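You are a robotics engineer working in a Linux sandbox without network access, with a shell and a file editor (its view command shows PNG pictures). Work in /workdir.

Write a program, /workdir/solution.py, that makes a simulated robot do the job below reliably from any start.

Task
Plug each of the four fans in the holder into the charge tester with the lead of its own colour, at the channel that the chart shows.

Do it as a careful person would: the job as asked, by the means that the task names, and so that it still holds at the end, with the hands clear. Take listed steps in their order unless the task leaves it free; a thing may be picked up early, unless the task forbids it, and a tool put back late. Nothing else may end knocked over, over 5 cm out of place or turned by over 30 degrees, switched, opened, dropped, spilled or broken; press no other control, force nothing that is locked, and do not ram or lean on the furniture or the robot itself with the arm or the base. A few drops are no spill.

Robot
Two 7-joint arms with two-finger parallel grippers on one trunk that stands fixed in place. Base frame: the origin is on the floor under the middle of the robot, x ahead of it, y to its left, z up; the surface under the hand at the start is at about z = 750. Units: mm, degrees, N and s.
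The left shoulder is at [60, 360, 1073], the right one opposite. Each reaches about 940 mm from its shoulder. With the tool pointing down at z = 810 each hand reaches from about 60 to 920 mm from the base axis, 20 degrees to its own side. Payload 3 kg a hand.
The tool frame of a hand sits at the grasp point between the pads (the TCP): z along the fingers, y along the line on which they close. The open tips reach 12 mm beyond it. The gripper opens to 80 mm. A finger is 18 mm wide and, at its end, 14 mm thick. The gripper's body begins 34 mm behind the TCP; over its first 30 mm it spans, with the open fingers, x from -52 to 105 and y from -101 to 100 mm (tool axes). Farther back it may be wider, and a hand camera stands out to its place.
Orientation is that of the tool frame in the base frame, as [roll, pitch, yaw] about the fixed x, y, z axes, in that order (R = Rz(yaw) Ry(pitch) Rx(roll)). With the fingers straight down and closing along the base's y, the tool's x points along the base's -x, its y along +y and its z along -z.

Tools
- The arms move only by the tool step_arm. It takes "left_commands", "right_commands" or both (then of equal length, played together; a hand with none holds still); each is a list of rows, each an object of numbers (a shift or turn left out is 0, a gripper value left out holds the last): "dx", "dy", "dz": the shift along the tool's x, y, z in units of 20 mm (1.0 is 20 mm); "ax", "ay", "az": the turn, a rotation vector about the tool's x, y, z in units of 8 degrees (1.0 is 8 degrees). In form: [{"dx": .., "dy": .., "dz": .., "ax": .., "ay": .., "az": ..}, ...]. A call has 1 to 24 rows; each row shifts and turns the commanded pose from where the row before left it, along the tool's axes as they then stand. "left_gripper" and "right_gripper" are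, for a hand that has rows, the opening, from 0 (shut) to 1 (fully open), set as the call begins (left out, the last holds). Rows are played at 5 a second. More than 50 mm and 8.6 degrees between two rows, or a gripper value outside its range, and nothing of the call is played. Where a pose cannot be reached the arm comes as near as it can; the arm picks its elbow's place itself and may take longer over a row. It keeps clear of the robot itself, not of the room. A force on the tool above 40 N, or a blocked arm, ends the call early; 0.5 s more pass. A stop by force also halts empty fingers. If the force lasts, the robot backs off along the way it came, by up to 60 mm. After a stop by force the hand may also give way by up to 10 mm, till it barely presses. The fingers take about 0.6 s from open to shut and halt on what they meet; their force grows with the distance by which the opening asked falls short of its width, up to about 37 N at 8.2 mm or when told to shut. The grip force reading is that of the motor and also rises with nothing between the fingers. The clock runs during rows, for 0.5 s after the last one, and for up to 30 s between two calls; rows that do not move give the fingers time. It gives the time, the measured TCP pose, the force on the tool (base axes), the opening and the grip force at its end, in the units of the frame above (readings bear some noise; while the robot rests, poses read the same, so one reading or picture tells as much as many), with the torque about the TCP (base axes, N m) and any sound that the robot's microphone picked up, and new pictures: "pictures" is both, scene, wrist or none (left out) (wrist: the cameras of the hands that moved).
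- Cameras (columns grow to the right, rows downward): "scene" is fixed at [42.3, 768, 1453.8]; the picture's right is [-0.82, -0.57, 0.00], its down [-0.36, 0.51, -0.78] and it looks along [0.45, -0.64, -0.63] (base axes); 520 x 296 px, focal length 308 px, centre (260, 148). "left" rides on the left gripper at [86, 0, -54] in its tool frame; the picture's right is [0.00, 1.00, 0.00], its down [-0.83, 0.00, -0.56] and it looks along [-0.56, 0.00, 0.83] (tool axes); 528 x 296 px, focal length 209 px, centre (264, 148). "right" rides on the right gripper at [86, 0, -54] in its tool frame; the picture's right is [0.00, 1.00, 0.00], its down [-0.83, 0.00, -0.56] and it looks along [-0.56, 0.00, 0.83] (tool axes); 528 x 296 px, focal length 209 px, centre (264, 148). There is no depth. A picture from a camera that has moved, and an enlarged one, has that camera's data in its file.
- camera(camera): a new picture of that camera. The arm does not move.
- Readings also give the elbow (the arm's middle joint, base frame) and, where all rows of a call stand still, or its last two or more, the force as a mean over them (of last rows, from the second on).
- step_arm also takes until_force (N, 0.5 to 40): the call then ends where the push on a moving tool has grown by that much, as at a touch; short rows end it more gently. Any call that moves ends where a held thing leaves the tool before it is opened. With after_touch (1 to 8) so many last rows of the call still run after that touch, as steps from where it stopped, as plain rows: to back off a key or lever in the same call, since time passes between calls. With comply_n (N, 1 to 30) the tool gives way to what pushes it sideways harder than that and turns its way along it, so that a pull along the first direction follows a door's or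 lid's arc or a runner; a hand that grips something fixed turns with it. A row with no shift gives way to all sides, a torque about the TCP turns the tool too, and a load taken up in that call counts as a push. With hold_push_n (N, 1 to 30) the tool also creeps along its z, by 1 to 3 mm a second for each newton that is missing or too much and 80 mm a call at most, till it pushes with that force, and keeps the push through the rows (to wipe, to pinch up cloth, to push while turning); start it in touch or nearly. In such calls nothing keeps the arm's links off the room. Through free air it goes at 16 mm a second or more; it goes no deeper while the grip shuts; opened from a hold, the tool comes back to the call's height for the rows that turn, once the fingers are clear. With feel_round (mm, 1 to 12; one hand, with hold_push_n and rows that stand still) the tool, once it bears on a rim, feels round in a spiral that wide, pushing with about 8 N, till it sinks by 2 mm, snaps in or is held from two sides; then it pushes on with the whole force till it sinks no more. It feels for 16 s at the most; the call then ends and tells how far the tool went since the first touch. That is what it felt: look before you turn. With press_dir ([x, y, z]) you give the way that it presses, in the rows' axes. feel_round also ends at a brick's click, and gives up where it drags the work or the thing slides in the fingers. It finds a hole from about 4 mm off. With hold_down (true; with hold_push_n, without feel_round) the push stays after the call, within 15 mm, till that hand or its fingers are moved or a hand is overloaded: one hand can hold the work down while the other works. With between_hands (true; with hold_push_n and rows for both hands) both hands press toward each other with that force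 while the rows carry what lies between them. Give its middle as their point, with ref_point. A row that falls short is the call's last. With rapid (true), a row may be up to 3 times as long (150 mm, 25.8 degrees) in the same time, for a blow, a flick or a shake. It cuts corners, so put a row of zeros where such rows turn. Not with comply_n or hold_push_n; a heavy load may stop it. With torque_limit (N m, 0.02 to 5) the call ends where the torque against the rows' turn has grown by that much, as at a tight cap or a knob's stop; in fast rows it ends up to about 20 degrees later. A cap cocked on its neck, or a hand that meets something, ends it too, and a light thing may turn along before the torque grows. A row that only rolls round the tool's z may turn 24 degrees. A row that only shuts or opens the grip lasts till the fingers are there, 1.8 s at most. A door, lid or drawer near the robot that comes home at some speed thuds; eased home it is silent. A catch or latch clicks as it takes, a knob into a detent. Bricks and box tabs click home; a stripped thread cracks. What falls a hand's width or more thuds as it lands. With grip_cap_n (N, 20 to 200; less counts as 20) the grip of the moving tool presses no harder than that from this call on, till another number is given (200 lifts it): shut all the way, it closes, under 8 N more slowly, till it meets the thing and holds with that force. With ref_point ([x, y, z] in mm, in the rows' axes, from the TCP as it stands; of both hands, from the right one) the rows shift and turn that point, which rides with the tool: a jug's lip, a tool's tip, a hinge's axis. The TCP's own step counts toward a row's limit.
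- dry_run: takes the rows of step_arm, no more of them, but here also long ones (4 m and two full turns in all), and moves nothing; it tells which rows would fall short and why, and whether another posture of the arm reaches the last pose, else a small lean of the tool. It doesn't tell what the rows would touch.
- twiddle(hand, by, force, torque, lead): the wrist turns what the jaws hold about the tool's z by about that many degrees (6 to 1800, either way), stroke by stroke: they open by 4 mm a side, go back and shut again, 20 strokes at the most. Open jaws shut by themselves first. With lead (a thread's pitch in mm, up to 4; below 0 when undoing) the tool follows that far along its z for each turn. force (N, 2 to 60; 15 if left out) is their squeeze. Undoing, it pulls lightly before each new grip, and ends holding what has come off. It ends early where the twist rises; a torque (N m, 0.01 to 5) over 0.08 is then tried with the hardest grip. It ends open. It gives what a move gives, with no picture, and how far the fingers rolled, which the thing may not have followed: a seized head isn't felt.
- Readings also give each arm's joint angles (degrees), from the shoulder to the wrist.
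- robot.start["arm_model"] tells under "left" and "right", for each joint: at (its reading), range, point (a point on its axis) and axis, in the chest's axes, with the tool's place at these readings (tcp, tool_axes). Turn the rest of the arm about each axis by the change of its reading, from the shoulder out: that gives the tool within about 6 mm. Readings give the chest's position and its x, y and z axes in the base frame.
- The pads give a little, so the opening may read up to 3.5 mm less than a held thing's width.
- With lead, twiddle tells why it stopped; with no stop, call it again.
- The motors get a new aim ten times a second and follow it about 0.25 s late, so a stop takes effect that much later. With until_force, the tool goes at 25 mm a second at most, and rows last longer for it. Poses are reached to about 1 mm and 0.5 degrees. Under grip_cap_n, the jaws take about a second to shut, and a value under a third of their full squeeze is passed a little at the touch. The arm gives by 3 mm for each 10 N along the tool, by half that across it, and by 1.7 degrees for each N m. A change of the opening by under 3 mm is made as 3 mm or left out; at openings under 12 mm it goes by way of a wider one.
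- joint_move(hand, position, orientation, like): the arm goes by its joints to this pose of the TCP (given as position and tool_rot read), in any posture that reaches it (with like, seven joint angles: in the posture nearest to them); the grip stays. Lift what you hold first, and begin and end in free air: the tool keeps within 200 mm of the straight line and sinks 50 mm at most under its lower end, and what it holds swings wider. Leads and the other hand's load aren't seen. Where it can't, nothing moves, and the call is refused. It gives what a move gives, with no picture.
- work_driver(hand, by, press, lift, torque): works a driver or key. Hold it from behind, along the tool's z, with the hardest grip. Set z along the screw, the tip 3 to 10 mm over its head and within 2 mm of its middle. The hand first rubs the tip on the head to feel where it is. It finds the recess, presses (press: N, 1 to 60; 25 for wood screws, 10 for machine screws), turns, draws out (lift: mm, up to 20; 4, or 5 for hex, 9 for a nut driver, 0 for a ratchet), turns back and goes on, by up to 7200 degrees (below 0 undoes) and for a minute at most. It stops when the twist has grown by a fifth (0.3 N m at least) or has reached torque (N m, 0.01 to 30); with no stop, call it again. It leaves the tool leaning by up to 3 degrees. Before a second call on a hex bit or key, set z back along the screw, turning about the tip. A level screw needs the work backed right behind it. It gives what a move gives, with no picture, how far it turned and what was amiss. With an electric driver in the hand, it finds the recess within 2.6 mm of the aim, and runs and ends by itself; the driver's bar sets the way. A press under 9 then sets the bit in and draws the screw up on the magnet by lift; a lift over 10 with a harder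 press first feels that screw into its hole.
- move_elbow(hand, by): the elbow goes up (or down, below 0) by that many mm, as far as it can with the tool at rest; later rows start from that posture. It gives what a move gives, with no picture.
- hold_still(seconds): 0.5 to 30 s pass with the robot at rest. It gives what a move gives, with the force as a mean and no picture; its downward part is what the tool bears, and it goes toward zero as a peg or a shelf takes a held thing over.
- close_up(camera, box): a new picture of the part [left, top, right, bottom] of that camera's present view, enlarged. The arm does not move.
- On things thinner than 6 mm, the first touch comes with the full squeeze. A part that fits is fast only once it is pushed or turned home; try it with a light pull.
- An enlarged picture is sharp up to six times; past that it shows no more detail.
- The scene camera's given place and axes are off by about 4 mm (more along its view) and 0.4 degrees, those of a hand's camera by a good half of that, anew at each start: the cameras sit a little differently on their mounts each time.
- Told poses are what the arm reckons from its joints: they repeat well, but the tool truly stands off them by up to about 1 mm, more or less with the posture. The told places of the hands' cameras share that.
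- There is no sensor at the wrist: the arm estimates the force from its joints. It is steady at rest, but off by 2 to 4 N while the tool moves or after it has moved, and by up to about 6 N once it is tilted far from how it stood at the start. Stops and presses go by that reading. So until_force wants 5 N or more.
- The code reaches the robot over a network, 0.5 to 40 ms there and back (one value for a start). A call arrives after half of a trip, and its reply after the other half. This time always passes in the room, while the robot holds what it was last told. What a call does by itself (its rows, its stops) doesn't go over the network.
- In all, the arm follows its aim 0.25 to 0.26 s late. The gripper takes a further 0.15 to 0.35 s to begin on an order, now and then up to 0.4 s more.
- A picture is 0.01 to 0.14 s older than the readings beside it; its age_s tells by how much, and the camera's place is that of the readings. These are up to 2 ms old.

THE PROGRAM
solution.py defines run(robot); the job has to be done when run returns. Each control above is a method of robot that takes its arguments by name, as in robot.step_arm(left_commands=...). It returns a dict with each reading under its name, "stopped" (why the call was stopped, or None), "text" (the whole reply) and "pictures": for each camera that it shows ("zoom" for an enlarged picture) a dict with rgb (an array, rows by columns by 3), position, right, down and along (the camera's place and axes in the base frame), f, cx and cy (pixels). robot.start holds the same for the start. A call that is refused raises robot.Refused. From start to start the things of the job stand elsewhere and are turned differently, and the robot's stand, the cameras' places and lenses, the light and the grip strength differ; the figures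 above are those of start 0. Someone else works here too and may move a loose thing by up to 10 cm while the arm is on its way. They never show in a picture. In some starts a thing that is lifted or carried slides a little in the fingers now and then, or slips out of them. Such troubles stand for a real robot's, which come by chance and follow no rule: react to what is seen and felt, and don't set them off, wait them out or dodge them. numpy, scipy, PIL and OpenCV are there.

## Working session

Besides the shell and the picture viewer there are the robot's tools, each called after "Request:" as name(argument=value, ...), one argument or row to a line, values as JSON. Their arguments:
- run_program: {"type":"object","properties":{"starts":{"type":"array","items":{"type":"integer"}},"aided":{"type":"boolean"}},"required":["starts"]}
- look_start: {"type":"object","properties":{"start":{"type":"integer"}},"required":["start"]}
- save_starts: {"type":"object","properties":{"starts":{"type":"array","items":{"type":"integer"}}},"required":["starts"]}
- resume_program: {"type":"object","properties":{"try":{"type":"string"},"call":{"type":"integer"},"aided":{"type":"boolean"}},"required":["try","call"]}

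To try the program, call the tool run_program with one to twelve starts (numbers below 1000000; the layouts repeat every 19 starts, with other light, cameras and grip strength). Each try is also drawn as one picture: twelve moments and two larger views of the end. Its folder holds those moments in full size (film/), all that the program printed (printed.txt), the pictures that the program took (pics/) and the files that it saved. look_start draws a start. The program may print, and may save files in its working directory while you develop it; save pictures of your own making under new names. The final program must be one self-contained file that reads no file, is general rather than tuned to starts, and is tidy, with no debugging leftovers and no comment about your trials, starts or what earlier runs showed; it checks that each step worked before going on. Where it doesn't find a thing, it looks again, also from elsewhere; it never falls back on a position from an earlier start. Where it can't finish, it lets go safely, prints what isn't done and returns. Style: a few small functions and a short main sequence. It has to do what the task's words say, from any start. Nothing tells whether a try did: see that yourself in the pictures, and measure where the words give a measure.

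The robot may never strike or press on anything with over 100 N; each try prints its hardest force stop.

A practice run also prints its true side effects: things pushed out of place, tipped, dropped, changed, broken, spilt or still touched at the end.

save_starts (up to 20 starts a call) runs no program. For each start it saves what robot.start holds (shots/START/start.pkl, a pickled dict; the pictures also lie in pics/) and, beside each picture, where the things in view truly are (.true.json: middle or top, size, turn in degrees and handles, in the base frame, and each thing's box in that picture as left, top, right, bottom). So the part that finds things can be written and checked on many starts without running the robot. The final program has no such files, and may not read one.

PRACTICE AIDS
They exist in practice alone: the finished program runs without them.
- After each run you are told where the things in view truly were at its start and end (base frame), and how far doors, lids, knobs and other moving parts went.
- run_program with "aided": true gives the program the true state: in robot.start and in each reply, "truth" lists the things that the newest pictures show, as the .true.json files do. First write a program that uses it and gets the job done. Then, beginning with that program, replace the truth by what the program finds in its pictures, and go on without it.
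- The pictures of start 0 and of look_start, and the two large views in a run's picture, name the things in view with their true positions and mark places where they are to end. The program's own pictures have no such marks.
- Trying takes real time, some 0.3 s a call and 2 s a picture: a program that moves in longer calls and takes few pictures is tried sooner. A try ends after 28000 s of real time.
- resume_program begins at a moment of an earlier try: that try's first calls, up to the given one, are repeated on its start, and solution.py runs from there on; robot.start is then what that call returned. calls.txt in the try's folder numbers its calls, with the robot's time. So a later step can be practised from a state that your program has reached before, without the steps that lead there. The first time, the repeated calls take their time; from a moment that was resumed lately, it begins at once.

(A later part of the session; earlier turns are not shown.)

```bash
cd /workdir && sed -n 800,1120p main.py; cat dev.py; cat mk.py; cat ed.py; cat sm.py
```

```text
    def free_spot(self, end, plugs):
        """A clear place to lay a plug, from which it can be taken by its sides when its turn comes.

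        With each try that has failed, the lead is drawn out further, so that it comes to lie flat.
        """
        view, plug = self.view, plugs[end]
        busy = np.maximum(view.others(end.colour), grown(~self.table, 51)).astype(np.float32)
        points = view.points[::8, ::8].reshape(-1, 3)
        cost = view.value(1500 * cv2.blur(busy, (48, 48)) + 800 * cv2.GaussianBlur(busy, (0, 0), 8), points)[0]
        cost += 0.5 * np.linalg.norm(points - plug.point, axis=-1) + np.maximum(end.socket.offsets(points)[0] + 160, 0)
        cost += 2 * np.maximum(300 - np.linalg.norm((points - self.hand.shoulder)[:, :2], axis=-1), 0)
        spans, span = (np.linalg.norm(where - end.far_socket.point, axis=-1) for where in (points, plug.point))
        cost += 1.5 * np.maximum(min(span + 50 * end.tries, LEAD_SPAN) - spans, 0) + 1000 * (spans > LEAD_SPAN)
        earlier = list(plugs)[:list(plugs).index(end)]
        if earlier:
            cost += 4 * self.overlap(points, earlier[-1], 60)
        anchor = Place(plug.point, bearing(end.far_socket.at(-130) - plug.point)).at(300)
        for other in plugs.values():
            if other is not plug:
                cost += 4 * np.maximum(35 - distance_to_lines(other.point, anchor, points), 0)
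                cost += 12 * np.maximum(55 - np.linalg.norm(points - other.point, axis=-1), 0)
        heights = self.with_plugs(earlier)
        for point in points[np.argsort(cost)[:1200]]:
            spot = Place(point, end.unwound(bearing(point - anchor)))
            grasps = self.grasps(Place(point + (12, 0, 0), spot.heading), end, heights, False)
            if self.hand.reaches(np.r_[point + (-10, 0, HOVER + 8), 0, 0]) and any(g.turn == 0 for g in grasps):
                return spot
        return plug


# ---------------------------------------------------------------- handling a plug

def touch_down(hand, pose):
    """Lowers the hand till it touches, at about a pose, and eases off; false if it met something higher."""
    if not (hand.move(pose + 35 * UP) and hand.align(pose + 10 * UP, step=5, until_force=10)):
        return False
    hand.move(pose - 2 * UP, step=0.8, until_force=5)
    hand.move(hand.pose + 1 * UP)
    return hand.pose[2] < pose[2] + 7.5


def stroke_down(hand, pose, kind):
    """Slides the fingers down a plug's sides, from as high as they find it, so that it lies flat between them
    even where its cable tips it. False if something is in their way."""
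    hand.move(pose + 35 * UP)
    for height in (kind.height + 1.5, 0.55 * kind.height):
        if not hand.align(pose + height * UP, step=4, until_force=10):
            break
        if hand.grip(kind.width - 1.5) > kind.width - 0.6 or height < kind.height:
            hand.move(pose - 6 * UP, step=0.8, until_force=18)
        if hand.pose[2] < pose[2] + 0.7 * kind.height:
            return True
        hand.grip(kind.width + 8)
    return False


def holds(hand, kind, grasp):
    if grasp.pinch:
        return kind.length - 3.5 < hand.width < kind.length + kind.tip[0] + 3
    return kind.height - 2 < hand.width < kind.width + 2


def holds_square(hand, kind):
    return kind.width - 2.2 < hand.width < kind.width + 0.6


def pick(hand, end, guess, grasp):
    """Takes a last close look at a plug and grips it; gives its place, or None."""
    kind = end.kind
    if not hand.move(grasp_pose(guess, kind, grasp) + HOVER * UP, opening=opening_for(kind, grasp)):
        return None
    view = TopView([hand.look_at(guess.point, 1.8)], np.r_[guess.point[:2], TABLE + kind.height / 2], 50, 50, 0.5)
    score, plug = fit_either_way(view, end, guess, np.arange(-12, 13, 2), 14)
    pose = grasp_pose(plug, kind, grasp)
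    if score < 0.58:
        end.decoys.append(guess.point)
    elif touch_down(hand, pose) if grasp.pinch else stroke_down(hand, pose, kind):
        hand.grip(0)
        if holds(hand, kind, grasp):
            return plug
        hand.grip(opening_for(kind, grasp))
    return None


def topple(hand, kind, side):
    """Tips over the plug that stands on its edge between the fingers, with an upward sweep of one of them."""
    across = np.r_[side * hand.axes[:, 1], 0, 0]
    start = hand.pose + (hand.grip(kind.width + 26) - kind.height - 1) / 2 * across + 0.4 * kind.width * UP
    if hand.move(start, step=5, until_force=10):
        hand.move(start + 0.7 * kind.width * (across + 0.7 * UP), step=1, until_force=10)


def lay(hand, end, spot, grasp):
    """Carries the plug in the hand to a spot and lets go of it there."""
    for tilt in (np.clip(grasp.tilt, -25, 25), grasp.tilt / 3, 0):
        pose = grasp_pose(spot, end.kind, Grasp(grasp.pinch, grasp.turn, tilt))
        if hand.reaches(pose + 40 * UP):
            break
    hand.move(np.r_[hand.pose[:2], max(hand.pose[2], pose[2] + 40), hand.pose[3:]], step=15)
    hand.move(np.r_[pose[:2], hand.pose[2], pose[3:]], step=15)
    touch_down(hand, pose)
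    if holds(hand, end.kind, grasp) and hand.width < end.kind.height + 1:
        topple(hand, end.kind, (-1) ** end.tries)
    else:
        hand.grip(opening_for(end.kind, grasp))


def tug(hand, end, pose, opening):
    """Draws a plug that can't be gripped out into the open by its cable."""
    end.moves += 1
    end.misses.clear()
    end.decoys.append(np.r_[pose[:2], TABLE])
    goal = standing(end.socket.at(-180, end.socket.offsets(pose[:3])[1] - 50 * hand.outward), pose[3], 0)
    if hand.move(pose + HOVER * UP, opening=opening) and touch_down(hand, pose):
        hand.grip(0)
        if hand.move(hand.pose + 15 * UP, step=5, until_force=10):
            hand.move(goal + 15 * UP, step=10, until_force=10)
        hand.grip(opening)


def carry(hand, end, home):
    """Brings the plug in the hand before its socket.

    On a way back along its own cable it swings wide, or the slack would coil up and twist the lead.
    """
    ahead, left = Place(home[:3], end.socket.heading).offsets(hand.pose[:3])
    back, path = hand.outward * left, [hand.pose + 40 * UP]
    for out in np.arange(min(70 + 0.55 * back, 215), max(-ahead, 130), -10):
        wide = np.r_[Place(home[:3], end.socket.heading).at(-out, 0.85 * left, 5), home[3:]]
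        if hand.reaches(wide):
            path.append(wide)
            break
    path += [home - 60 * end.inward + 30 * UP, home - 35 * end.inward + 20 * UP]
    return all(hand.move(pose, step=18) for pose in path)


def push(hand, end, rows, **options):
    hand.play([{}] * rows, hold_push_n=24, press_dir=(hand.axes.T @ end.inward[:3]).tolist(), **options)


def let_go(hand, end, grasp):
    """Leaves a plug in its socket."""
    hand.grip(opening_for(end.kind, grasp))
    hand.move(hand.pose - 12 * end.inward + 45 * UP, step=12)


def insert(hand, end, plug, grasp):
    """Carries the plug in the hand to its socket and pushes it in; true if it snapped home."""
    kind, inward = end.kind, end.inward
    home = home_pose(end, grasp) + (hand.pose[2] - grasp_pose(plug, kind, grasp)[2]) * UP
    if not carry(hand, end, home):
        return False
    for spiral in (4, 7):
        if not (holds_square(hand, kind) and hand.move(home - 25 * inward, step=10)):
            return False
        hand.align(home - (kind.tip[0] + 3.5) * inward, step=4, until_force=12)
        hand.sounds.discard('snap')
        hand.move(home + 5 * inward, step=1, until_force=15)
        if 'snap' not in hand.sounds and holds_square(hand, kind):
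            push(hand, end, 3, feel_round=spiral)
        if 'snap' not in hand.sounds and holds_square(hand, kind):
            push(hand, end, 8)
        if 'snap' in hand.sounds:
            let_go(hand, end, grasp)
            return True
        hand.move(hand.pose - 20 * inward, step=5)
    return False


def press_home(hand, end):
    """Grips a plug in its socket and pushes it fully home; false if the fingers find none there."""
    grasp = Grasp(False, 0, end.kind.tilt)
    pose = home_pose(end, grasp) - 2 * end.inward + 2 * UP
    hand.move(pose - 10 * end.inward + 45 * UP, opening=opening_for(end.kind, grasp))
    hand.move(pose + 20 * UP)
    hand.move(pose, step=4, until_force=6)
    there = hand.grip(0) > end.kind.width - 2.2
    if holds_square(hand, end.kind):
        push(hand, end, 8)
    let_go(hand, end, grasp)
    return there


def handle(room, plugs, end, grasp, relocate):
    """Picks up the plug of an end and puts it in its socket or, failing that or if told so, on a free spot."""
    hand = room.hand
    plug = pick(hand, end, plugs[end], grasp)
    if plug is None:
        end.misses.append(grasp)
        return
    for other in room.ends:
        del other.decoys[:-2]
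    end.moves += relocate
    end.tries += not relocate
    end.plugged = not relocate and holds_square(hand, end.kind) and insert(hand, end, plug, grasp)
    if not end.plugged and holds(hand, end.kind, grasp):
        lay(hand, end, room.free_spot(end, plugs), grasp)


def in_the_way(room, plugs, end):
    """Whether a plug has to be moved before the others go in, or else be buried or walled in by them."""
    plug, first = plugs[end], next(iter(plugs))
    heights = room.with_plugs([other for other in plugs if other is not end])
    walled_in = not any(room.grasps(plug, end, heights, pinch) for pinch in (False, True))
    return end.moves < 2 and (walled_in or end is not first and room.overlap(plug.point, first, 35) > 0)


def next_move(room, plugs):
    """What is best done next with some plugs, as a function that does it, or None."""
    options = []
    for rank, (end, plug) in enumerate(plugs.items()):
        urgent = in_the_way(room, plugs, end)
        cost = rank / 2 - 6 if urgent else 3 * rank
        options.append((cost + 5 + 1.5 * end.moves, end, None, True))
        for pinch in (False, True):
            opening = opening_for(end.kind, Grasp(pinch, 0, 0))
            clutter = room.clutter(Place(plug.point, plug.heading + 90 * pinch), end.colour, opening)
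            wear = end.tries + pinch * (1 + 1.5 * end.moves) + 2 * sum(miss.pinch == pinch for miss in end.misses)
            options.append((cost + 1.5 * clutter + wear, end, pinch, pinch or urgent and rank > 0))
    for _, end, pinch, relocate in sorted(options, key=lambda option: option[0]):
        if pinch is None and (hold := room.cable_grasp(end, plugs[end].point)):
            return partial(tug, room.hand, end, *hold)
        if pinch is not None and (grasp := room.grasp_for(plugs[end], end, pinch)):
            return partial(handle, room, plugs, end, grasp, relocate)
    return None


def survey(hand, kind, ends, loose):
    """Looks for some loose plugs, from other places too if need be, and gives the next move or None.

    If none of them shows, a tug at a cable may bring one to light.
    """
    for left in (0, -120, 120, 0):
        room = Room(hand, ends, kind, left)
        plugs = {end: plug for end in loose if (plug := find_plug(room.view, end, room.table, ends))}
        if move := next_move(room, plugs):
            return move
    for end in loose:
        if end.moves < 6 and (hold := room.cable_grasp(end, end.socket.point)):
            del end.decoys[:-2]
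            return partial(tug, hand, end, *hold)
    return None


def plug_in(hand, kind, ends):
    """Plugs in the loose ends of one kind, those nearest the other station first."""
    mine = sorted((end for end in ends if end.kind is kind), key=lambda end: end.socket.point[1] * hand.outward)
    for _ in range(30):
        loose = [end for end in mine if not end.plugged]
        move = loose and survey(hand, kind, ends, loose)
        if not move:
            break
        move()
    hand.stow()


def press_all(hand, kind, ends):
    """Makes sure of the plugs of one kind: leads that were moved later may have tugged at them."""
    hand.swing(pose_at(station_front(ends, kind), -40, 110, 0))
    for end in ends:
        if end.kind is kind and end.plugged:
            end.plugged = press_home(hand, end)
    hand.stow()


def plan_ends(left, right):
    """Finds the sockets and reads the chart; gives the eight ends of the four leads."""
    left.stow()
    channels, _ = find_sockets(right, WIDE)
    chart = find_chart(right, channels[0])
    right.stow()
    fans, tones = find_sockets(left, SMALL)
    ends = []
    for colour, fan in zip(name_colours(tones, TONES), fans):
        channel = channels[chart[colour] - 1]
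        ends += [End(colour, SMALL, fan, channel), End(colour, WIDE, channel, fan)]
    return ends


def do_job(left, right):
    """Gives the ends that are still loose."""
    left.calibrate()
    right.calibrate()
    ends = plan_ends(left, right)
    for _ in range(3):
        plug_in(left, SMALL, ends)
        plug_in(right, WIDE, ends)
        left.sounds.clear()
        press_all(right, WIDE, ends)
        press_all(left, SMALL, ends)
        if all(end.plugged for end in ends) and 'pop' not in left.sounds:
            break
    return [end for end in ends if not end.plugged]


def run(robot):
    sounds = set()
    left, right = Hand(robot, 'left', sounds), Hand(robot, 'right', sounds)
    try:
        for end in do_job(left, right):
            print(f'Not done: the {end.kind.name} {end.colour} plug is not in its socket.')
    except (Stuck, robot.Refused) as trouble:
        print(f'Not done: {trouble}.')
        for hand in (left, right):
            hand.grip(40)
            hand.stow()


# ================================================================ development logging
import pickle, re, time, traceback
np.set_printoptions(precision=1, suppress=True, linewidth=220)
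LOG = open('log.txt', 'w'); PICS = {}; TRUTH = {}; STATE = dict(n=0, t=0); DATA = []
def log(*a):
    print(f"[{STATE['n']} t={STATE['t']:.0f}]", *a, file=LOG, flush=True)
class Proxy:
    def __init__(self, robot):
        self._r = robot; self.Refused = robot.Refused; self.start = robot.start
        for t in robot.start.get('truth') or []: TRUTH[t['name']] = t
    def __getattr__(self, name):
        f = getattr(self._r, name)
        def call(**k):
            r = f(**k); STATE['n'] += 1; STATE['t'] = r.get('t', STATE['t'])
            for t in r.get('truth') or []: TRUTH[t['name']] = t
            heard = re.findall(r'heard: [^\n]*', r.get('text', ''))
            if name in ('step_arm', 'joint_move'):
                s = k.get('hand') or ('left' if 'left_commands' in k else 'right')
                opts = {a: b for a, b in k.items() if not a.endswith('commands') and a != 'press_dir'}
                log('   .', name[0], s[0], len(k.get(s + '_commands', [])), np.array(r[s + '_position']), np.array(r[s + '_tool_rot']).round(), 'w', r[s + '_grip_width'],
                    'F', np.array(r[s + '_force']), 'q', np.array(r[s + '_joint angles']).round().astype(int), opts or '', (r['stopped'] or '')[:150], heard or '')
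            elif name == 'dry_run' and 'every row' not in r['text']: log('   dry', r['text'][:200])
            if heard: log('HEARD', heard)
            return r
        return call
def true_plug(end):
    t = TRUTH.get(f'{end.kind.name} {end.colour} plug')
    if t is None: return None
    h = wrapped(t['yaw'] + 90)
    return Place(Place(np.array(t['centre'], float), h).at(-end.kind.tip[0] / 2), h), t
def err(plug, end):
    tp = true_plug(end)
    if tp is None or plug is None: return f'{plug} truth {tp and tp[1]}'
    p, t = tp
    return f"at {plug.point} h {plug.heading:.0f} err {((plug.point - p.point) @ turned(p.heading))[:2]} {wrapped(plug.heading - p.heading):.1f} z {t['foot_top_z']} tilt {t['tilt']}"
def brief(x):
    if isinstance(x, End): return f'{x.kind.name} {x.colour}'
    if isinstance(x, Place): return f'P({x.point} {x.heading:.0f})'
    if isinstance(x, Kind): return x.name
    if isinstance(x, Hand): return x.side
    if isinstance(x, (list, tuple)): return '(' + ', '.join(map(brief, x)) + ')'
    if isinstance(x, (Room, TopView, dict)): return '~'
    return str(x)
def trace(name):
    f = globals().get(name)
    if f is None: return
    def g(*a, **k):
        log('>', name, brief(a), k or ''); r = f(*a, **k); log('<', name, brief(r)); return r
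    globals()[name] = g
for _n in 'pick lay insert tug touch_down find_sockets find_chart press_home topple plug_in'.split(): trace(_n)
_pick = pick
def pick(*a):
    if STATE.get('picks', 0) >= MAXPICKS: raise RuntimeError('dev abort')
    r = _pick(*a); STATE['miss'] = 0 if r else STATE.get('miss', 0) + 1; STATE['picks'] = STATE.get('picks', 0) + 1
    if STATE['miss'] >= 7: raise RuntimeError('dev abort')
    return r
_look = Hand.look
def look(self, box=None):
    p = _look(self, box); key = f"{STATE['n']}{self.side[0]}"
    PICS[key] = dict(p, rgb=p['rgb'].astype(np.uint8), truth=dict(TRUTH), pose=self.pose.copy()); log('   pic', key, box and np.round(box)); return p
Hand.look = look
_cal = Hand.calibrate
def cal(self):
    if RESUME: self.mount = np.array(RESUME['mounts'][self.side])
    else: _cal(self)
    log('mount', self.side, self.mount.round(2).tolist())
Hand.calibrate = cal
_find_plug = find_plug
def find_plug(view, end, *a):
    r = _find_plug(view, end, *a); log('  find', brief(end), err(r, end)); return r
_fit = fit_either_way
def fit_either_way(view, end, *a):
    r = _fit(view, end, *a)
    if view.step < 0.9: log('  fit %.2f' % r[0], err(r[1], end))
    return r
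_plug_in0 = plug_in
def plug_in(hand, kind, ends):
    if RESUME and all(e.plugged for e in ends if e.kind is kind): return
    _plug_in0(hand, kind, ends)
def in_hand(hand, end, grasp):
    if not TRUTH: return
    hand.look([176, 170, 352, 268]); tp = true_plug(end)
    if tp:
        t = tp[1]; log('INHAND', 'rel', (np.array(t['centre']) - hand.pose[:3]) @ turned(end.socket.heading), 'yaw', t['yaw'], 'tilt', t['tilt'], 'h', t['foot_top_z'][1] - t['foot_top_z'][0], 'hand tilt %.0f' % hand.pose[4], 'w', hand.width)
_carry = carry
def carry(hand, end, home):
    r = _carry(hand, end, home); in_hand(hand, end, None); return r
_plan = plan_ends
def plan_ends(*a):
    if RESUME:
        S = {k: Place(np.array(v[:3]), v[3]) for k, v in RESUME['sockets'].items()}
        ends = [End(c, k, S[f'{k.name} {c}'], S[f'{o.name} {c}'], f'{k.name} {c}' in RESUME['plugged']) for c in TONES for k, o in ((SMALL, WIDE), (WIDE, SMALL))]
        for e in ends:
            if e.plugged: log('already', brief(e))
        if 'experiment' in globals():
            experiment(*a, ends); raise RuntimeError('dev abort')
    else: ends = _plan(*a)
    STATE['ends'] = ends
    w = TRUTH.get('white test fan')
    for e in ends:
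        if w:
            X0, yw = w['centre'][0] - 88, w['centre'][1]
            y = yw - 76 * ['white', 'pink', 'purple', 'black'].index(e.colour) if e.kind is SMALL else yw - 305 - 54 * dict(white=2, pink=4, purple=1, black=3)[e.colour]
            log('socket', brief(e), brief(e.socket), 'err', e.socket.point - (X0, y, 796.5))
        else: log('socket', brief(e), brief(e.socket))
    return ends
_run = run
def run(robot):
    t0 = time.process_time()
    try: _run(Proxy(robot))
    except Exception:
        log(traceback.format_exc()); print('dev abort' if 'dev abort' in traceback.format_exc()[-30:] else traceback.format_exc()[-600:])
    log('cpu', time.process_time() - t0)
    pickle.dump(PICS, open('P.pkl', 'wb'))
# mk.py [run start call] [maxpicks]: builds solution.py; exp.py is appended if EXP=1
import sys,re,os
a=sys.argv[1:];R=None
if len(a)>=3:
    L=open(f'runs/{a[0]}_start{a[1]}/log.txt').read();R=dict(mounts={},sockets={},plugged=[])
    num=lambda s:[float(x) for x in re.findall(r'-?[\d.]+',s)]
    for m in re.finditer(r'mount (\w+) (.*)',L): R['mounts'][m[1]]=num(m[2])
    for m in re.finditer(r'\] socket (\w+ \w+) P\((.*?)\)',L): R['sockets'][m[1]]=num(m[2])
    R['plugged']=re.findall(r'\] already (\w+ \w+)',L)
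    for m in re.finditer(r'\[(\d+) t=\d+\] (?:> insert \(\w+, (\w+ \w+)|< insert (True))',L):
        if int(m[1])>int(a[2]): break
        if m[2]: cur=m[2]
        else: R['plugged'].append(cur)
    R['plugged']=[p for p in R['plugged'] if p not in os.environ.get('UNPLUG','')]
    print(R['plugged']);a=a[3:]
s=open('main.py').read()+f'\nRESUME = {R}\nMAXPICKS = {a[0] if a else 30}\n'+(open('exp.py').read() if os.environ.get('EXP') else '')+open('dev.py').read()
open('solution.py','w').write(s);os.system('python3 -c "import solution" && rm -f log.txt')
class E:
    def __init__(s,f='main.py'): s.f=f; s.s=open(f).read()
    def rep(s,a,b,all=False):
        assert a in s.s,a
        assert all or s.s.count(a)==1,('ambiguous',a)
        s.s=s.s.replace(a,b)
    def between(s,a,b,new):
        i=s.s.index(a); j=s.s.index(b,i) if b else len(s.s)
        s.s=s.s[:i]+new+s.s[j:]
    def save(s): open(s.f,'w').write(s.s)
import re,sys,glob
for d in sorted(glob.glob(f'runs/{sys.argv[1]}_*')):
    if len(sys.argv)>2 and d.split('start')[1] not in sys.argv[2:]: continue
    out=[];cur=None;miss=[];L=open(d+'/log.txt').read().split('\n');ins=False
    for l in L:
        m=re.match(r'\[(\d+) t=(\d+)\] (.*)',l)
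        if not m:
            if l[:1]!=' ' and ('Error' in l or 'Stuck' in l): out.append(l[:100])
            continue
        n,t,x=m.groups()
        if x.startswith('  find'):
            if ' None truth' in x: out.append('NF:'+x.split()[1][0]+x.split()[2][:2])
            else:
                e=re.search(r'err \[\s*(\S+)\s+(\S+?)\s*\] (\S+)',x)
                if e and (abs(float(e[1]))>12 or abs(float(e[2]))>9): out.append('WRONG:'+x.split()[1][0]+x.split()[2][:2])
        elif x.startswith('> pick'):
            k=re.search(r'(small|wide) (\w+), P\(\[\s*(\S+)\s+(\S+).*\] (\S+)\), Grasp\(pinch=(\w+), turn=(\S+), tilt=(\S+?)\)',x)
            out.append(f"|{n} {k[1][0]}{k[2][:2]}({float(k[3]):.0f},{float(k[4]):.0f},{k[5]}){'P' if k[6]=='True' else 'S' if k[7]=='0' else 'F'}{k[8]}")
        elif x.startswith('  fit'):
            if float(x.split()[1])<.7: out.append('fit'+x.split()[1])
        elif x.startswith('< pick None'): out.append('MISS')
        elif x.startswith('> lay'):
            k=re.search(r'P\(\[\s*(\S+)\s+(\S+)',x);out.append(f'>({float(k[1]):.0f},{float(k[2]):.0f})')
        elif x.startswith('> insert'): ins=0
        elif x.startswith('< insert'): out.append(('OK' if 'True' in x else 'FAIL')+'f'*ins)
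        elif x.startswith('HEARD') and 'snap' not in x or 'pop' in x: out.append(x[6:30]) if x.startswith('HEARD') else None
        elif x.startswith('   . '):
            if 'feel_round' in x: ins+=1
            k=re.search(r'passed its limit at (\d+)',x)
            if k: out.append(f'!{k[1]}N@{n}')
            elif re.search(r'stopped in row.*(left the|blocked|slip)',x): out.append(f'STOP@{n}')
        elif x.startswith('cpu'): out.append(f'|end {t}s cpu {float(x[4:]):.0f}')
        elif x.startswith('> tug'):
            k=re.search(r'(small|wide) (\w+), \[(.*)\]',x);out.append(f"|{n} TUG {k[1][0]}{k[2][:2]}({','.join('%.0f'%float(v) for v in k[3].split())})")
        elif x.startswith('> topple'): out.append('TOPPLE')
        elif x.startswith('< press_home'): out.append('ph' if 'True' in x else 'PH-NONE')
        elif x.startswith('INHAND'):
            k=re.search(r'tilt (\d+) h (\S+)',x)
            if abs(int(k[1])-90)>3: out.append('pitch'+k[1])
        elif x.startswith('NOTE'): out.append(x[5:])
    print(d[5:],' '.join(out))
```

```bash
cd /workdir && python3 sm.py 029; grep -h -B4 -A2 "passed its limit" runs/029_*/log.txt | cut -c1-330 | head -60
```

```text
029_start30 |41 sbl(528,361,86)P-15 >(451,320) NF:sbl |61 spu(565,381,86)P15 >(443,368) |83 sbl(440,323,135)S0 OKf |114 spu(443,361,124)S0 OK |143 swh(496,266,83)S0 >(451,328) |170 spi(406,287,86)S0 OK |197 swh(451,329,94)S0 !40N@208 OK |225 wpu(559,-120,-71)P15 >(451,-99) |246 wpu(454,-96,-98)S6 OK |273 wwh(509,-123,-75)S25 FAIL >(443,-107) |301 wwh(442,-107,-98)S6 OK |329 wbl(474,-161,-109)S6 OKf |358 wpi(400,-176,-94)S6 OK ph ph ph ph ph ph ph ph |end 823s cpu 66
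029_start31 |47 sbl(427,397,82)P-15 >(374,328) |68 sbl(368,330,120)S0 OKf |97 spu(434,287,94)P-15 >(374,272) |119 spu(372,272,105)S0 OKf |148 spi(320,289,98)S25 OK |177 swh(502,413,79)P15 >(382,384) |200 swh(383,386,105)S0 OKf |230 wpu(468,-233,-86)P15 >(360,-242) |251 wpu(360,-240,-105)S6 OKf |279 wwh(421,-112,-79)P-15 >(336,-98) |301 wwh(336,-91,-98)S6 pitch95 OKf |327 wbl(342,-164,-116)S6 OKf |357 wpi(403,-196,-82)S6 pitch94 OKf ph ph ph ph ph ph ph ph |end 826s cpu 61
029_start32 |45 spu(530,324,86)P15 >(384,302) |65 sbl(425,238,94)S0 OKf |94 spu(389,304,98)S0 !40N@105 OK |122 spi(369,224,90)S0 OKf |151 swh(466,312,90)P-15 >(400,310) |171 swh(400,310,98)S0 OKf |202 wbl(524,-238,-71)P25 >(400,-244) |224 wpu(481,-186,-71)P15 >(400,-172) |246 wpu(403,-170,-86)S6 OKf |276 wwh(455,-182,-90)S15 OKf |304 wbl(398,-279,-82)S6 OKf |334 wpi(349,-219,-90)S6 OKf ph ph ph ph ph ph ph ph |end 783s cpu 60
029_start34 |44 sbl(387,312,86)S0 OKf |74 spu(459,283,94)P15 >(359,256) |97 spu(360,257,98)S0 OKf |125 spi(321,370,86)S0 OKf |154 swh(406,393,90)S0 OK |182 wpu(487,-237,-90)P15 >(360,-242) |205 wpu(364,-242,-101)S6 OKf |233 wwh(416,-130,-90)P-15 >(344,-106) |255 wwh(346,-100,-101)S6 !40N@265 pitch94 OKf |284 wpi(271,-149,-94)S6 >(384,-194) |310 wbl(326,-228,-101)S6 OKf |337 wpi(384,-177,-98)S6 OKf ph ph ph ph ph ph ph ph |end 774s cpu 53
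029_start35 |45 sbl(427,335,86)P-15 >(367,262) |68 sbl(359,263,135)S0 !40N@79 OKf |98 spu(409,288,75)S25 OKf |128 swh(444,224,83)P15 >(383,278) |149 spi(332,308,86)S0 OKf |176 swh(385,279,94)S0 OKf |205 wpu(433,-229,-90)P15 >(319,-148) |231 wpu(319,-150,-139)F-6 OK |258 wwh(383,-181,-94)P-15 >(319,-140) |280 wwh(319,-138,-113)S6 OKf |309 wpi(288,-208,-94)S15 >(391,-244) |335 wbl(357,-183,-90)S6 pitch96 OKf |365 wpi(392,-246,-82)S6 OK ph ph ph ph ph ph ph ph |end 838s cpu 61
029_start36 |47 spu(462,410,90)P15 >(398,435) |69 sbl(362,321,86)S15 !40N@79 OKf |98 spu(399,435,94)S0 OK |123 swh(439,325,86)P15 >(382,379) |145 spi(316,381,90)S0 OK |171 swh(384,380,94)S0 OKf |203 wpu(478,-86,-101)P25 >(351,-56) |229 wpu(352,-64,-131)F-6 !40N@239 OKf |257 wwh(421,-81,-86)P-15 >(367,-64) |279 wwh(368,-61,-98)S6 OKf |307 wbl(304,-199,-98)S6 OK |335 wpi(327,-128,-86)S6 OKf ph ph ph ph ph ph ph ph |end 780s cpu 57
029_start37 |40 spu(525,351,86)P15 >(433,384) |62 sbl(401,328,94)S0 OKf |92 spu(433,385,94)S0 OK |119 swh(326,260,101)S15 >(417,328) |145 spi(378,277,71)S0 OKf |174 swh(416,332,90)S0 OK |203 wpu(489,-94,-67)P15 >(361,-74) |225 wpu(364,-73,-94)S6 OKf |254 wwh(391,-123,-90)S6 pitch95 OKf |282 wbl(425,-206,-98)S6 FAIL >(385,-242) |310 wbl(387,-238,-113)S6 OKf |336 wpi(444,-171,-82)P-15 >(401,-170) |357 wpi(402,-168,-94)S6 OKf ph ph ph ph ph ph ph ph |end 825s cpu 56
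029_start39 |41 spu(484,310,86)P15 >(391,312) |62 sbl(351,270,86)S15 OKf |91 spu(393,317,101)S0 OK |118 spi(309,268,90)S25 !40N@127 OK |144 swh(494,391,53)P15 >(375,384) |166 swh(383,402,67)S0 OK |196 wpu(424,-174,-90)P-15 >(359,-138) |217 wpu(357,-139,-120)S6 FAIL >(359,-234) |246 wpu(359,-234,-90)S6 OKf |277 wwh(402,-80,-86)S6 OKf |305 wbl(302,-249,-98)S25 OKf |334 wpi(340,-177,-112)S6 OK ph ph ph ph ph ph ph ph |end 750s cpu 58
029_start48 |45 spu(467,252,82)P15 >(359,222) |66 sbl(443,311,86)P15 >(391,286) |89 sbl(392,298,116)S0 OKf |117 spu(345,247,98)S0 OKf |146 spi(323,265,90)S25 OK |174 swh(472,308,53)P15 >(367,286) |196 swh(369,308,105)S0 OKf |227 TUG wbl(470,-160,765,-12,25) |243 TUG wbl(456,-130,765,-28,25) |259 wpu(445,-260,-90)P15 >(303,-156) |284 wpu(301,-161,-146)F-6 OKf |314 wwh(424,-177,-90)P-15 >(303,-140) |335 wwh(303,-141,-105)S6 OKf |361 wbl(383,-129,-34)S6 pitch94 OKf |389 wpi(333,-237,-90)S6 !40N@398 OKf ph ph ph ph ph ph ph ph |end 887s cpu 76
[204 t=359]    . s l 7 [451.8 326.  770.5] [180.   0. -84.] w 20.0 F [-0.3  0.6  0.4] q [-85 -71 108 147  95  64  46] {'left_gripper': 0.24375}  
[205 t=360]    . s l 4 [452.  325.3 766.6] [180.  -0. -84.] w 20.0 F [-0.5 -0.6 -1. ] q [-86 -71 109 147  95  64  45] {'until_force': 10}  
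[206 t=361]    . s l 3 [451.5 327.1 765.5] [180.  -0. -84.] w 20.0 F [-0.5 -0.8 -1.1] q [-86 -71 109 147  95  64  46]   
[207 t=364]    . s l 7 [451.5 327.1 765.5] [180.  -0. -84.] w 11.5 F [-0.6 -0.6 -1.3] q [-86 -71 109 147  95  64  46] {'left_gripper': 0.125}  
[208 t=366]    . s l 14 [451.4 325.8 762.3] [-180.    0.  -84.] w 11.8 F [-0.2  0.5 -0.3] q [-86 -72 110 146  96  63  46] {'until_force': 18} stopped in row 11 (left hand): the force on the tool passed its limit at 40 N (the readings are from after the stop); the commanded pose is now the me 
[209 t=368]    . s l 7 [451.5 325.9 762.3] [-180.    0.  -84.] w 11.1 F [-0.3  1.  -0.7] q [-86 -72 110 146  96  63  46] {'left_gripper': 0.0}  
[209 t=368] < pick P([451.6 327.7 753.8] 96)
--
[101 t=167]    . s l 7 [389.1 300.9 770.8] [-180.    0.  -82.] w 20.0 F [-0.7  0.3  2.6] q [-75 -59 111 156  95  53  50] {'left_gripper': 0.24375}  
[102 t=168]    . s l 4 [388.  302.4 766.5] [-180.   -0.  -82.] w 20.0 F [ 0.5 -0.5  2.3] q [-76 -59 112 156  96  54  49] {'until_force': 10}  
[103 t=170]    . s l 3 [388.7 301.  765.8] [180.   0. -82.] w 20.0 F [0.5 0.1 2.5] q [-76 -59 112 156  96  54  50]   
[104 t=172]    . s l 7 [388.7 300.9 765.8] [180.   0. -82.] w 11.6 F [0.5 0.1 2.5] q [-76 -59 112 156  96  54  50] {'left_gripper': 0.125}  
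[105 t=174]    . s l 15 [388.4 300.  762.2] [180.   0. -82.] w 11.8 F [-2.6 -2.5  5.5] q [-77 -60 112 156  96  54  50] {'until_force': 18} stopped in row 11 (left hand): the force on the tool passed its limit at 40 N (the readings are from after the stop); the commanded pose is now the me 
[106 t=177]    . s l 7 [388.6 300.7 763. ] [180.  -0. -82.] w 11.1 F [-1.1 -0.7  2.4] q [-77 -60 112 156  96  54  50] {'left_gripper': 0.0}  
[106 t=177] < pick P([388.2 303.  753.8] 98)
--
[261 t=452]    . s r 7 [346.4 -97.9 773. ] [180.   6.  79.] w 14.1 F [-1.1  1.1  1.6] q [-51 -61 111 146  81  54  94] {'right_gripper': 0.18125}  
[262 t=454]    . s r 7 [346.4 -97.9 773. ] [180.   6.  79.] w 24.0 F [-1.   1.2  1.5] q [-51 -61 111 146  81  54  94] {'right_gripper': 0.3}  
[263 t=456]    . s r 4 [346.3 -98.  767.8] [-180.    6.   79.] w 24.0 F [-0.4 -0.4  1.1] q [-52 -61 112 146  82  54  93] {'until_force': 10}  
[264 t=458]    . s r 7 [346.3 -98.  767.8] [-180.    6.   79.] w 15.4 F [-0.4 -0.1  1.2] q [-52 -61 112 146  82  54  93] {'right_gripper': 0.18125}  
[265 t=460]    . s r 16 [346.  -97.4 763.1] [180.   6.  79.] w 15.7 F [-2.1  0.6  1.5] q [-53 -61 113 145  83  54  93] {'until_force': 18} stopped in row 12 (right hand): the force on the tool passed its limit at 40 N (the readings are from after the stop); the commanded pose is now the m 
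[266 t=462]    . s r 7 [346.  -97.4 763.1] [180.   6.  79.] w 15.0 F [-1.8  0.7  1.1] q [-53 -61 113 145  83  54  93] {'right_gripper': 0.0}  
[266 t=462] < pick P([ 345.7 -100.9  754.5] -101)
--
[75 t=109]    . s l 7 [360.9 262.2 770.9] [180.   0. -45.] w 20.0 F [-0.6  0.6  0. ] q [-67 -55 111 159  95  50  94] {'left_gripper': 0.24375}  
[76 t=111]    . s l 4 [360.5 262.3 766.7] [180.   0. -45.] w 20.0 F [-1.   1.   0.1] q [-68 -55 112 159  96  50  93] {'until_force': 10}  
[77 t=112]    . s l 3 [360.4 262.5 766.1] [180.   0. -45.] w 20.0 F [-0.3  1.2 -0.3] q [-68 -55 112 159  96  50  93]   
[78 t=114]    . s l 7 [360.4 262.5 766.1] [180.   0. -45.] w 11.6 F [-0.2  1.2 -0.3] q [-68 -55 112 159  96  50  93] {'left_gripper': 0.125}  
[79 t=116]    . s l 15 [360.4 262.7 762.5] [180.   0. -45.] w 11.8 F [-0.4  0.5  0.3] q [-68 -55 113 158  97  50  93] {'until_force': 18} stopped in row 9 (left hand): the force on the tool passed its limit at 40 N (the readings are from after the stop); the commanded pose is now the mea 
[80 t=118]    . s l 7 [360.5 262.7 762.5] [180.   0. -45.] w 11.2 F [-0.3  0.4  0.5] q [-68 -55 113 158  97  50  93] {'left_gripper': 0.0}  
[80 t=118] < pick P([359.4 263.8 753.8] 135)
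--
[75 t=111]    . s l 7 [362.5 314.8 772.9] [180.  15. -96.] w 10.0 F [-0.7  0.7  3.2] q [-72 -52 117 160  84  34  50] {'left_gripper': 0.125}  
[76 t=114]    . s l 7 [362.5 314.8 772.9] [180.  15. -96.] w 19.9 F [-0.9  0.6  3.3] q [-72 -52 117 160  84  34  50] {'left_gripper': 0.24375}  
[77 t=115]    . s l 4 [362.  314.3 767.9] [180.  15. -96.] w 19.9 F [0.  0.9 2.4] q [-73 -52 119 160  85  34  50] {'until_force': 10}  
[78 t=117]    . s l 7 [362.  314.3 767.8] [180.  15. -96.] w 11.5 F [-0.3  0.9  2.4] q [-73 -52 119 160  85  34  50] {'left_gripper': 0.125}  
[79 t=120]    . s l 15 [362.5 314.6 764.2] [-180.   15.  -96.] w 11.7 F [-2.5 -1.1  6. ] q [-74 -52 120 159  87  34  48] {'until_force': 18} stopped in row 11 (left hand): the force on the tool passed its limit at 40 N (the readings are from after the stop); the commanded pose is now the me 
[80 t=122]    . s l 7 [362.6 314.7 764.2] [-180.   15.  -96.] w 10.9 F [-0.1  0.7  1.1] q [-74 -52 120 159  87  34  48] {'left_gripper': 0.0}  
[80 t=122] < pick P([362.9 319.2 753.8] 84)
--
[235 t=416]    . s r 7 [353.7 -63.6 773.5] [ 180.   -6. -131.] w 24.0 F [ 1.3  1.5 -2.1] q [-72 -36 127 142  59  35 -45] {'right_gripper': 0.3}  
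[236 t=417]    . s r 4 [353.7 -63.5 767.3] [-180.   -6. -131.] w 24.0 F [ 1.6  0.4 -2.5] q [-72 -38 128 142  60  35 -45] {'until_force': 10}  
[237 t=418]    . s r 3 [353.8 -63.5 768.4] [ 180.   -6. -131.] w 24.0 F [ 0.1  0.5 -2.5] q [-73 -37 128 142  60  35 -45]   
[238 t=420]    . s r 7 [353.8 -63.5 768.4] [ 180.   -6. -131.] w 15.6 F [ 0.1  0.6 -2.2] q [-73 -37 128 142  60  35 -45] {'right_gripper': 0.18125}  
[239 t=423]    . s r 17 [354. -63. 763.] [-180.   -6. -131.] w 15.8 F [ 0.2  0.2 -1.8] q [-73 -38 129 142  61  35 -46] {'until_force': 18} stopped in row 12 (right hand): the force on the tool passed its limit at 40 N (the readings are from after the stop); the commanded pose is now the m 
[240 t=425]    . s r 7 [354. -63. 763.] [-180.   -6. -131.] w 15.1 F [ 0.6  0.1 -2.4] q [-73 -38 129 142  61  35 -46] {'right_gripper': 0.0}  
[240 t=425] < pick P([351.6 -65.7 754.5] -131)
--
[123 t=198]    . s l 7 [309.1 259.5 773.8] [-180.   25.  -88.] w 9.9 F [2.  0.5 2.1] q [-46 -65 115 161  76  51  83] {'left_gripper': 0.125}  
[124 t=200]    . s l 7 [309.1 259.5 773.9] [-180.   25.  -88.] w 20.0 F [2.  0.6 2.1] q [-46 -65 115 161  76  51  83] {'left_gripper': 0.24375}  
[125 t=201]    . s l 4 [308.7 259.4 768.6] [-180.   25.  -88.] w 20.0 F [0.8 1.1 2.3] q [-47 -65 116 161  76  51  83] {'until_force': 10}  
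[126 t=203]    . s l 7 [308.7 259.4 768.6] [-180.   25.  -88.] w 11.2 F [1.  1.2 2.4] q [-47 -65 116 161  76  51  83] {'left_gripper': 0.125}  
[127 t=206]    . s l 15 [309.2 259.4 765.1] [-180.   25.  -88.] w 11.7 F [0.8 1.4 1.9] q [-47 -66 117 160  77  51  83] {'until_force': 18} stopped in row 11 (left hand): the force on the tool passed its limit at 40 N (the readings are from after the stop); the commanded pose is now the me 
[128 t=208]    . s l 7 [309.  259.4 765. ] [-180.   25.  -88.] w 11.2 F [1.2 0.6 2.2] q [-47 -66 117 160  77  51  83] {'left_gripper': 0.0}  
[128 t=208] < pick P([308.5 266.  753.8] 92)
--
[394 t=724]    . s r 7 [ 334.1 -232.7  773.6] [-180.    6.   88.] w 14.0 F [0.2 2.4 0. ] q [-56 -55 112 160  89  47  65] {'right_gripper': 0.18125}  
[395 t=726]    . s r 7 [ 334.1 -232.7  773.6] [-180.    6.   88.] w 23.9 F [ 0.3  2.7 -0.1] q [-56 -55 112 160  89  47  65] {'right_gripper': 0.3}  
[396 t=728]    . s r 4 [ 333.4 -233.   768. ] [180.   6.  88.] w 23.9 F [0.3 1.5 0.1] q [-57 -55 113 160  91  46  64] {'until_force': 10}  
[397 t=730]    . s r 7 [ 333.4 -233.   768. ] [180.   6.  88.] w 15.7 F [0.5 1.6 0.2] q [-57 -55 113 160  91  46  64] {'right_gripper': 0.18125}  
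```

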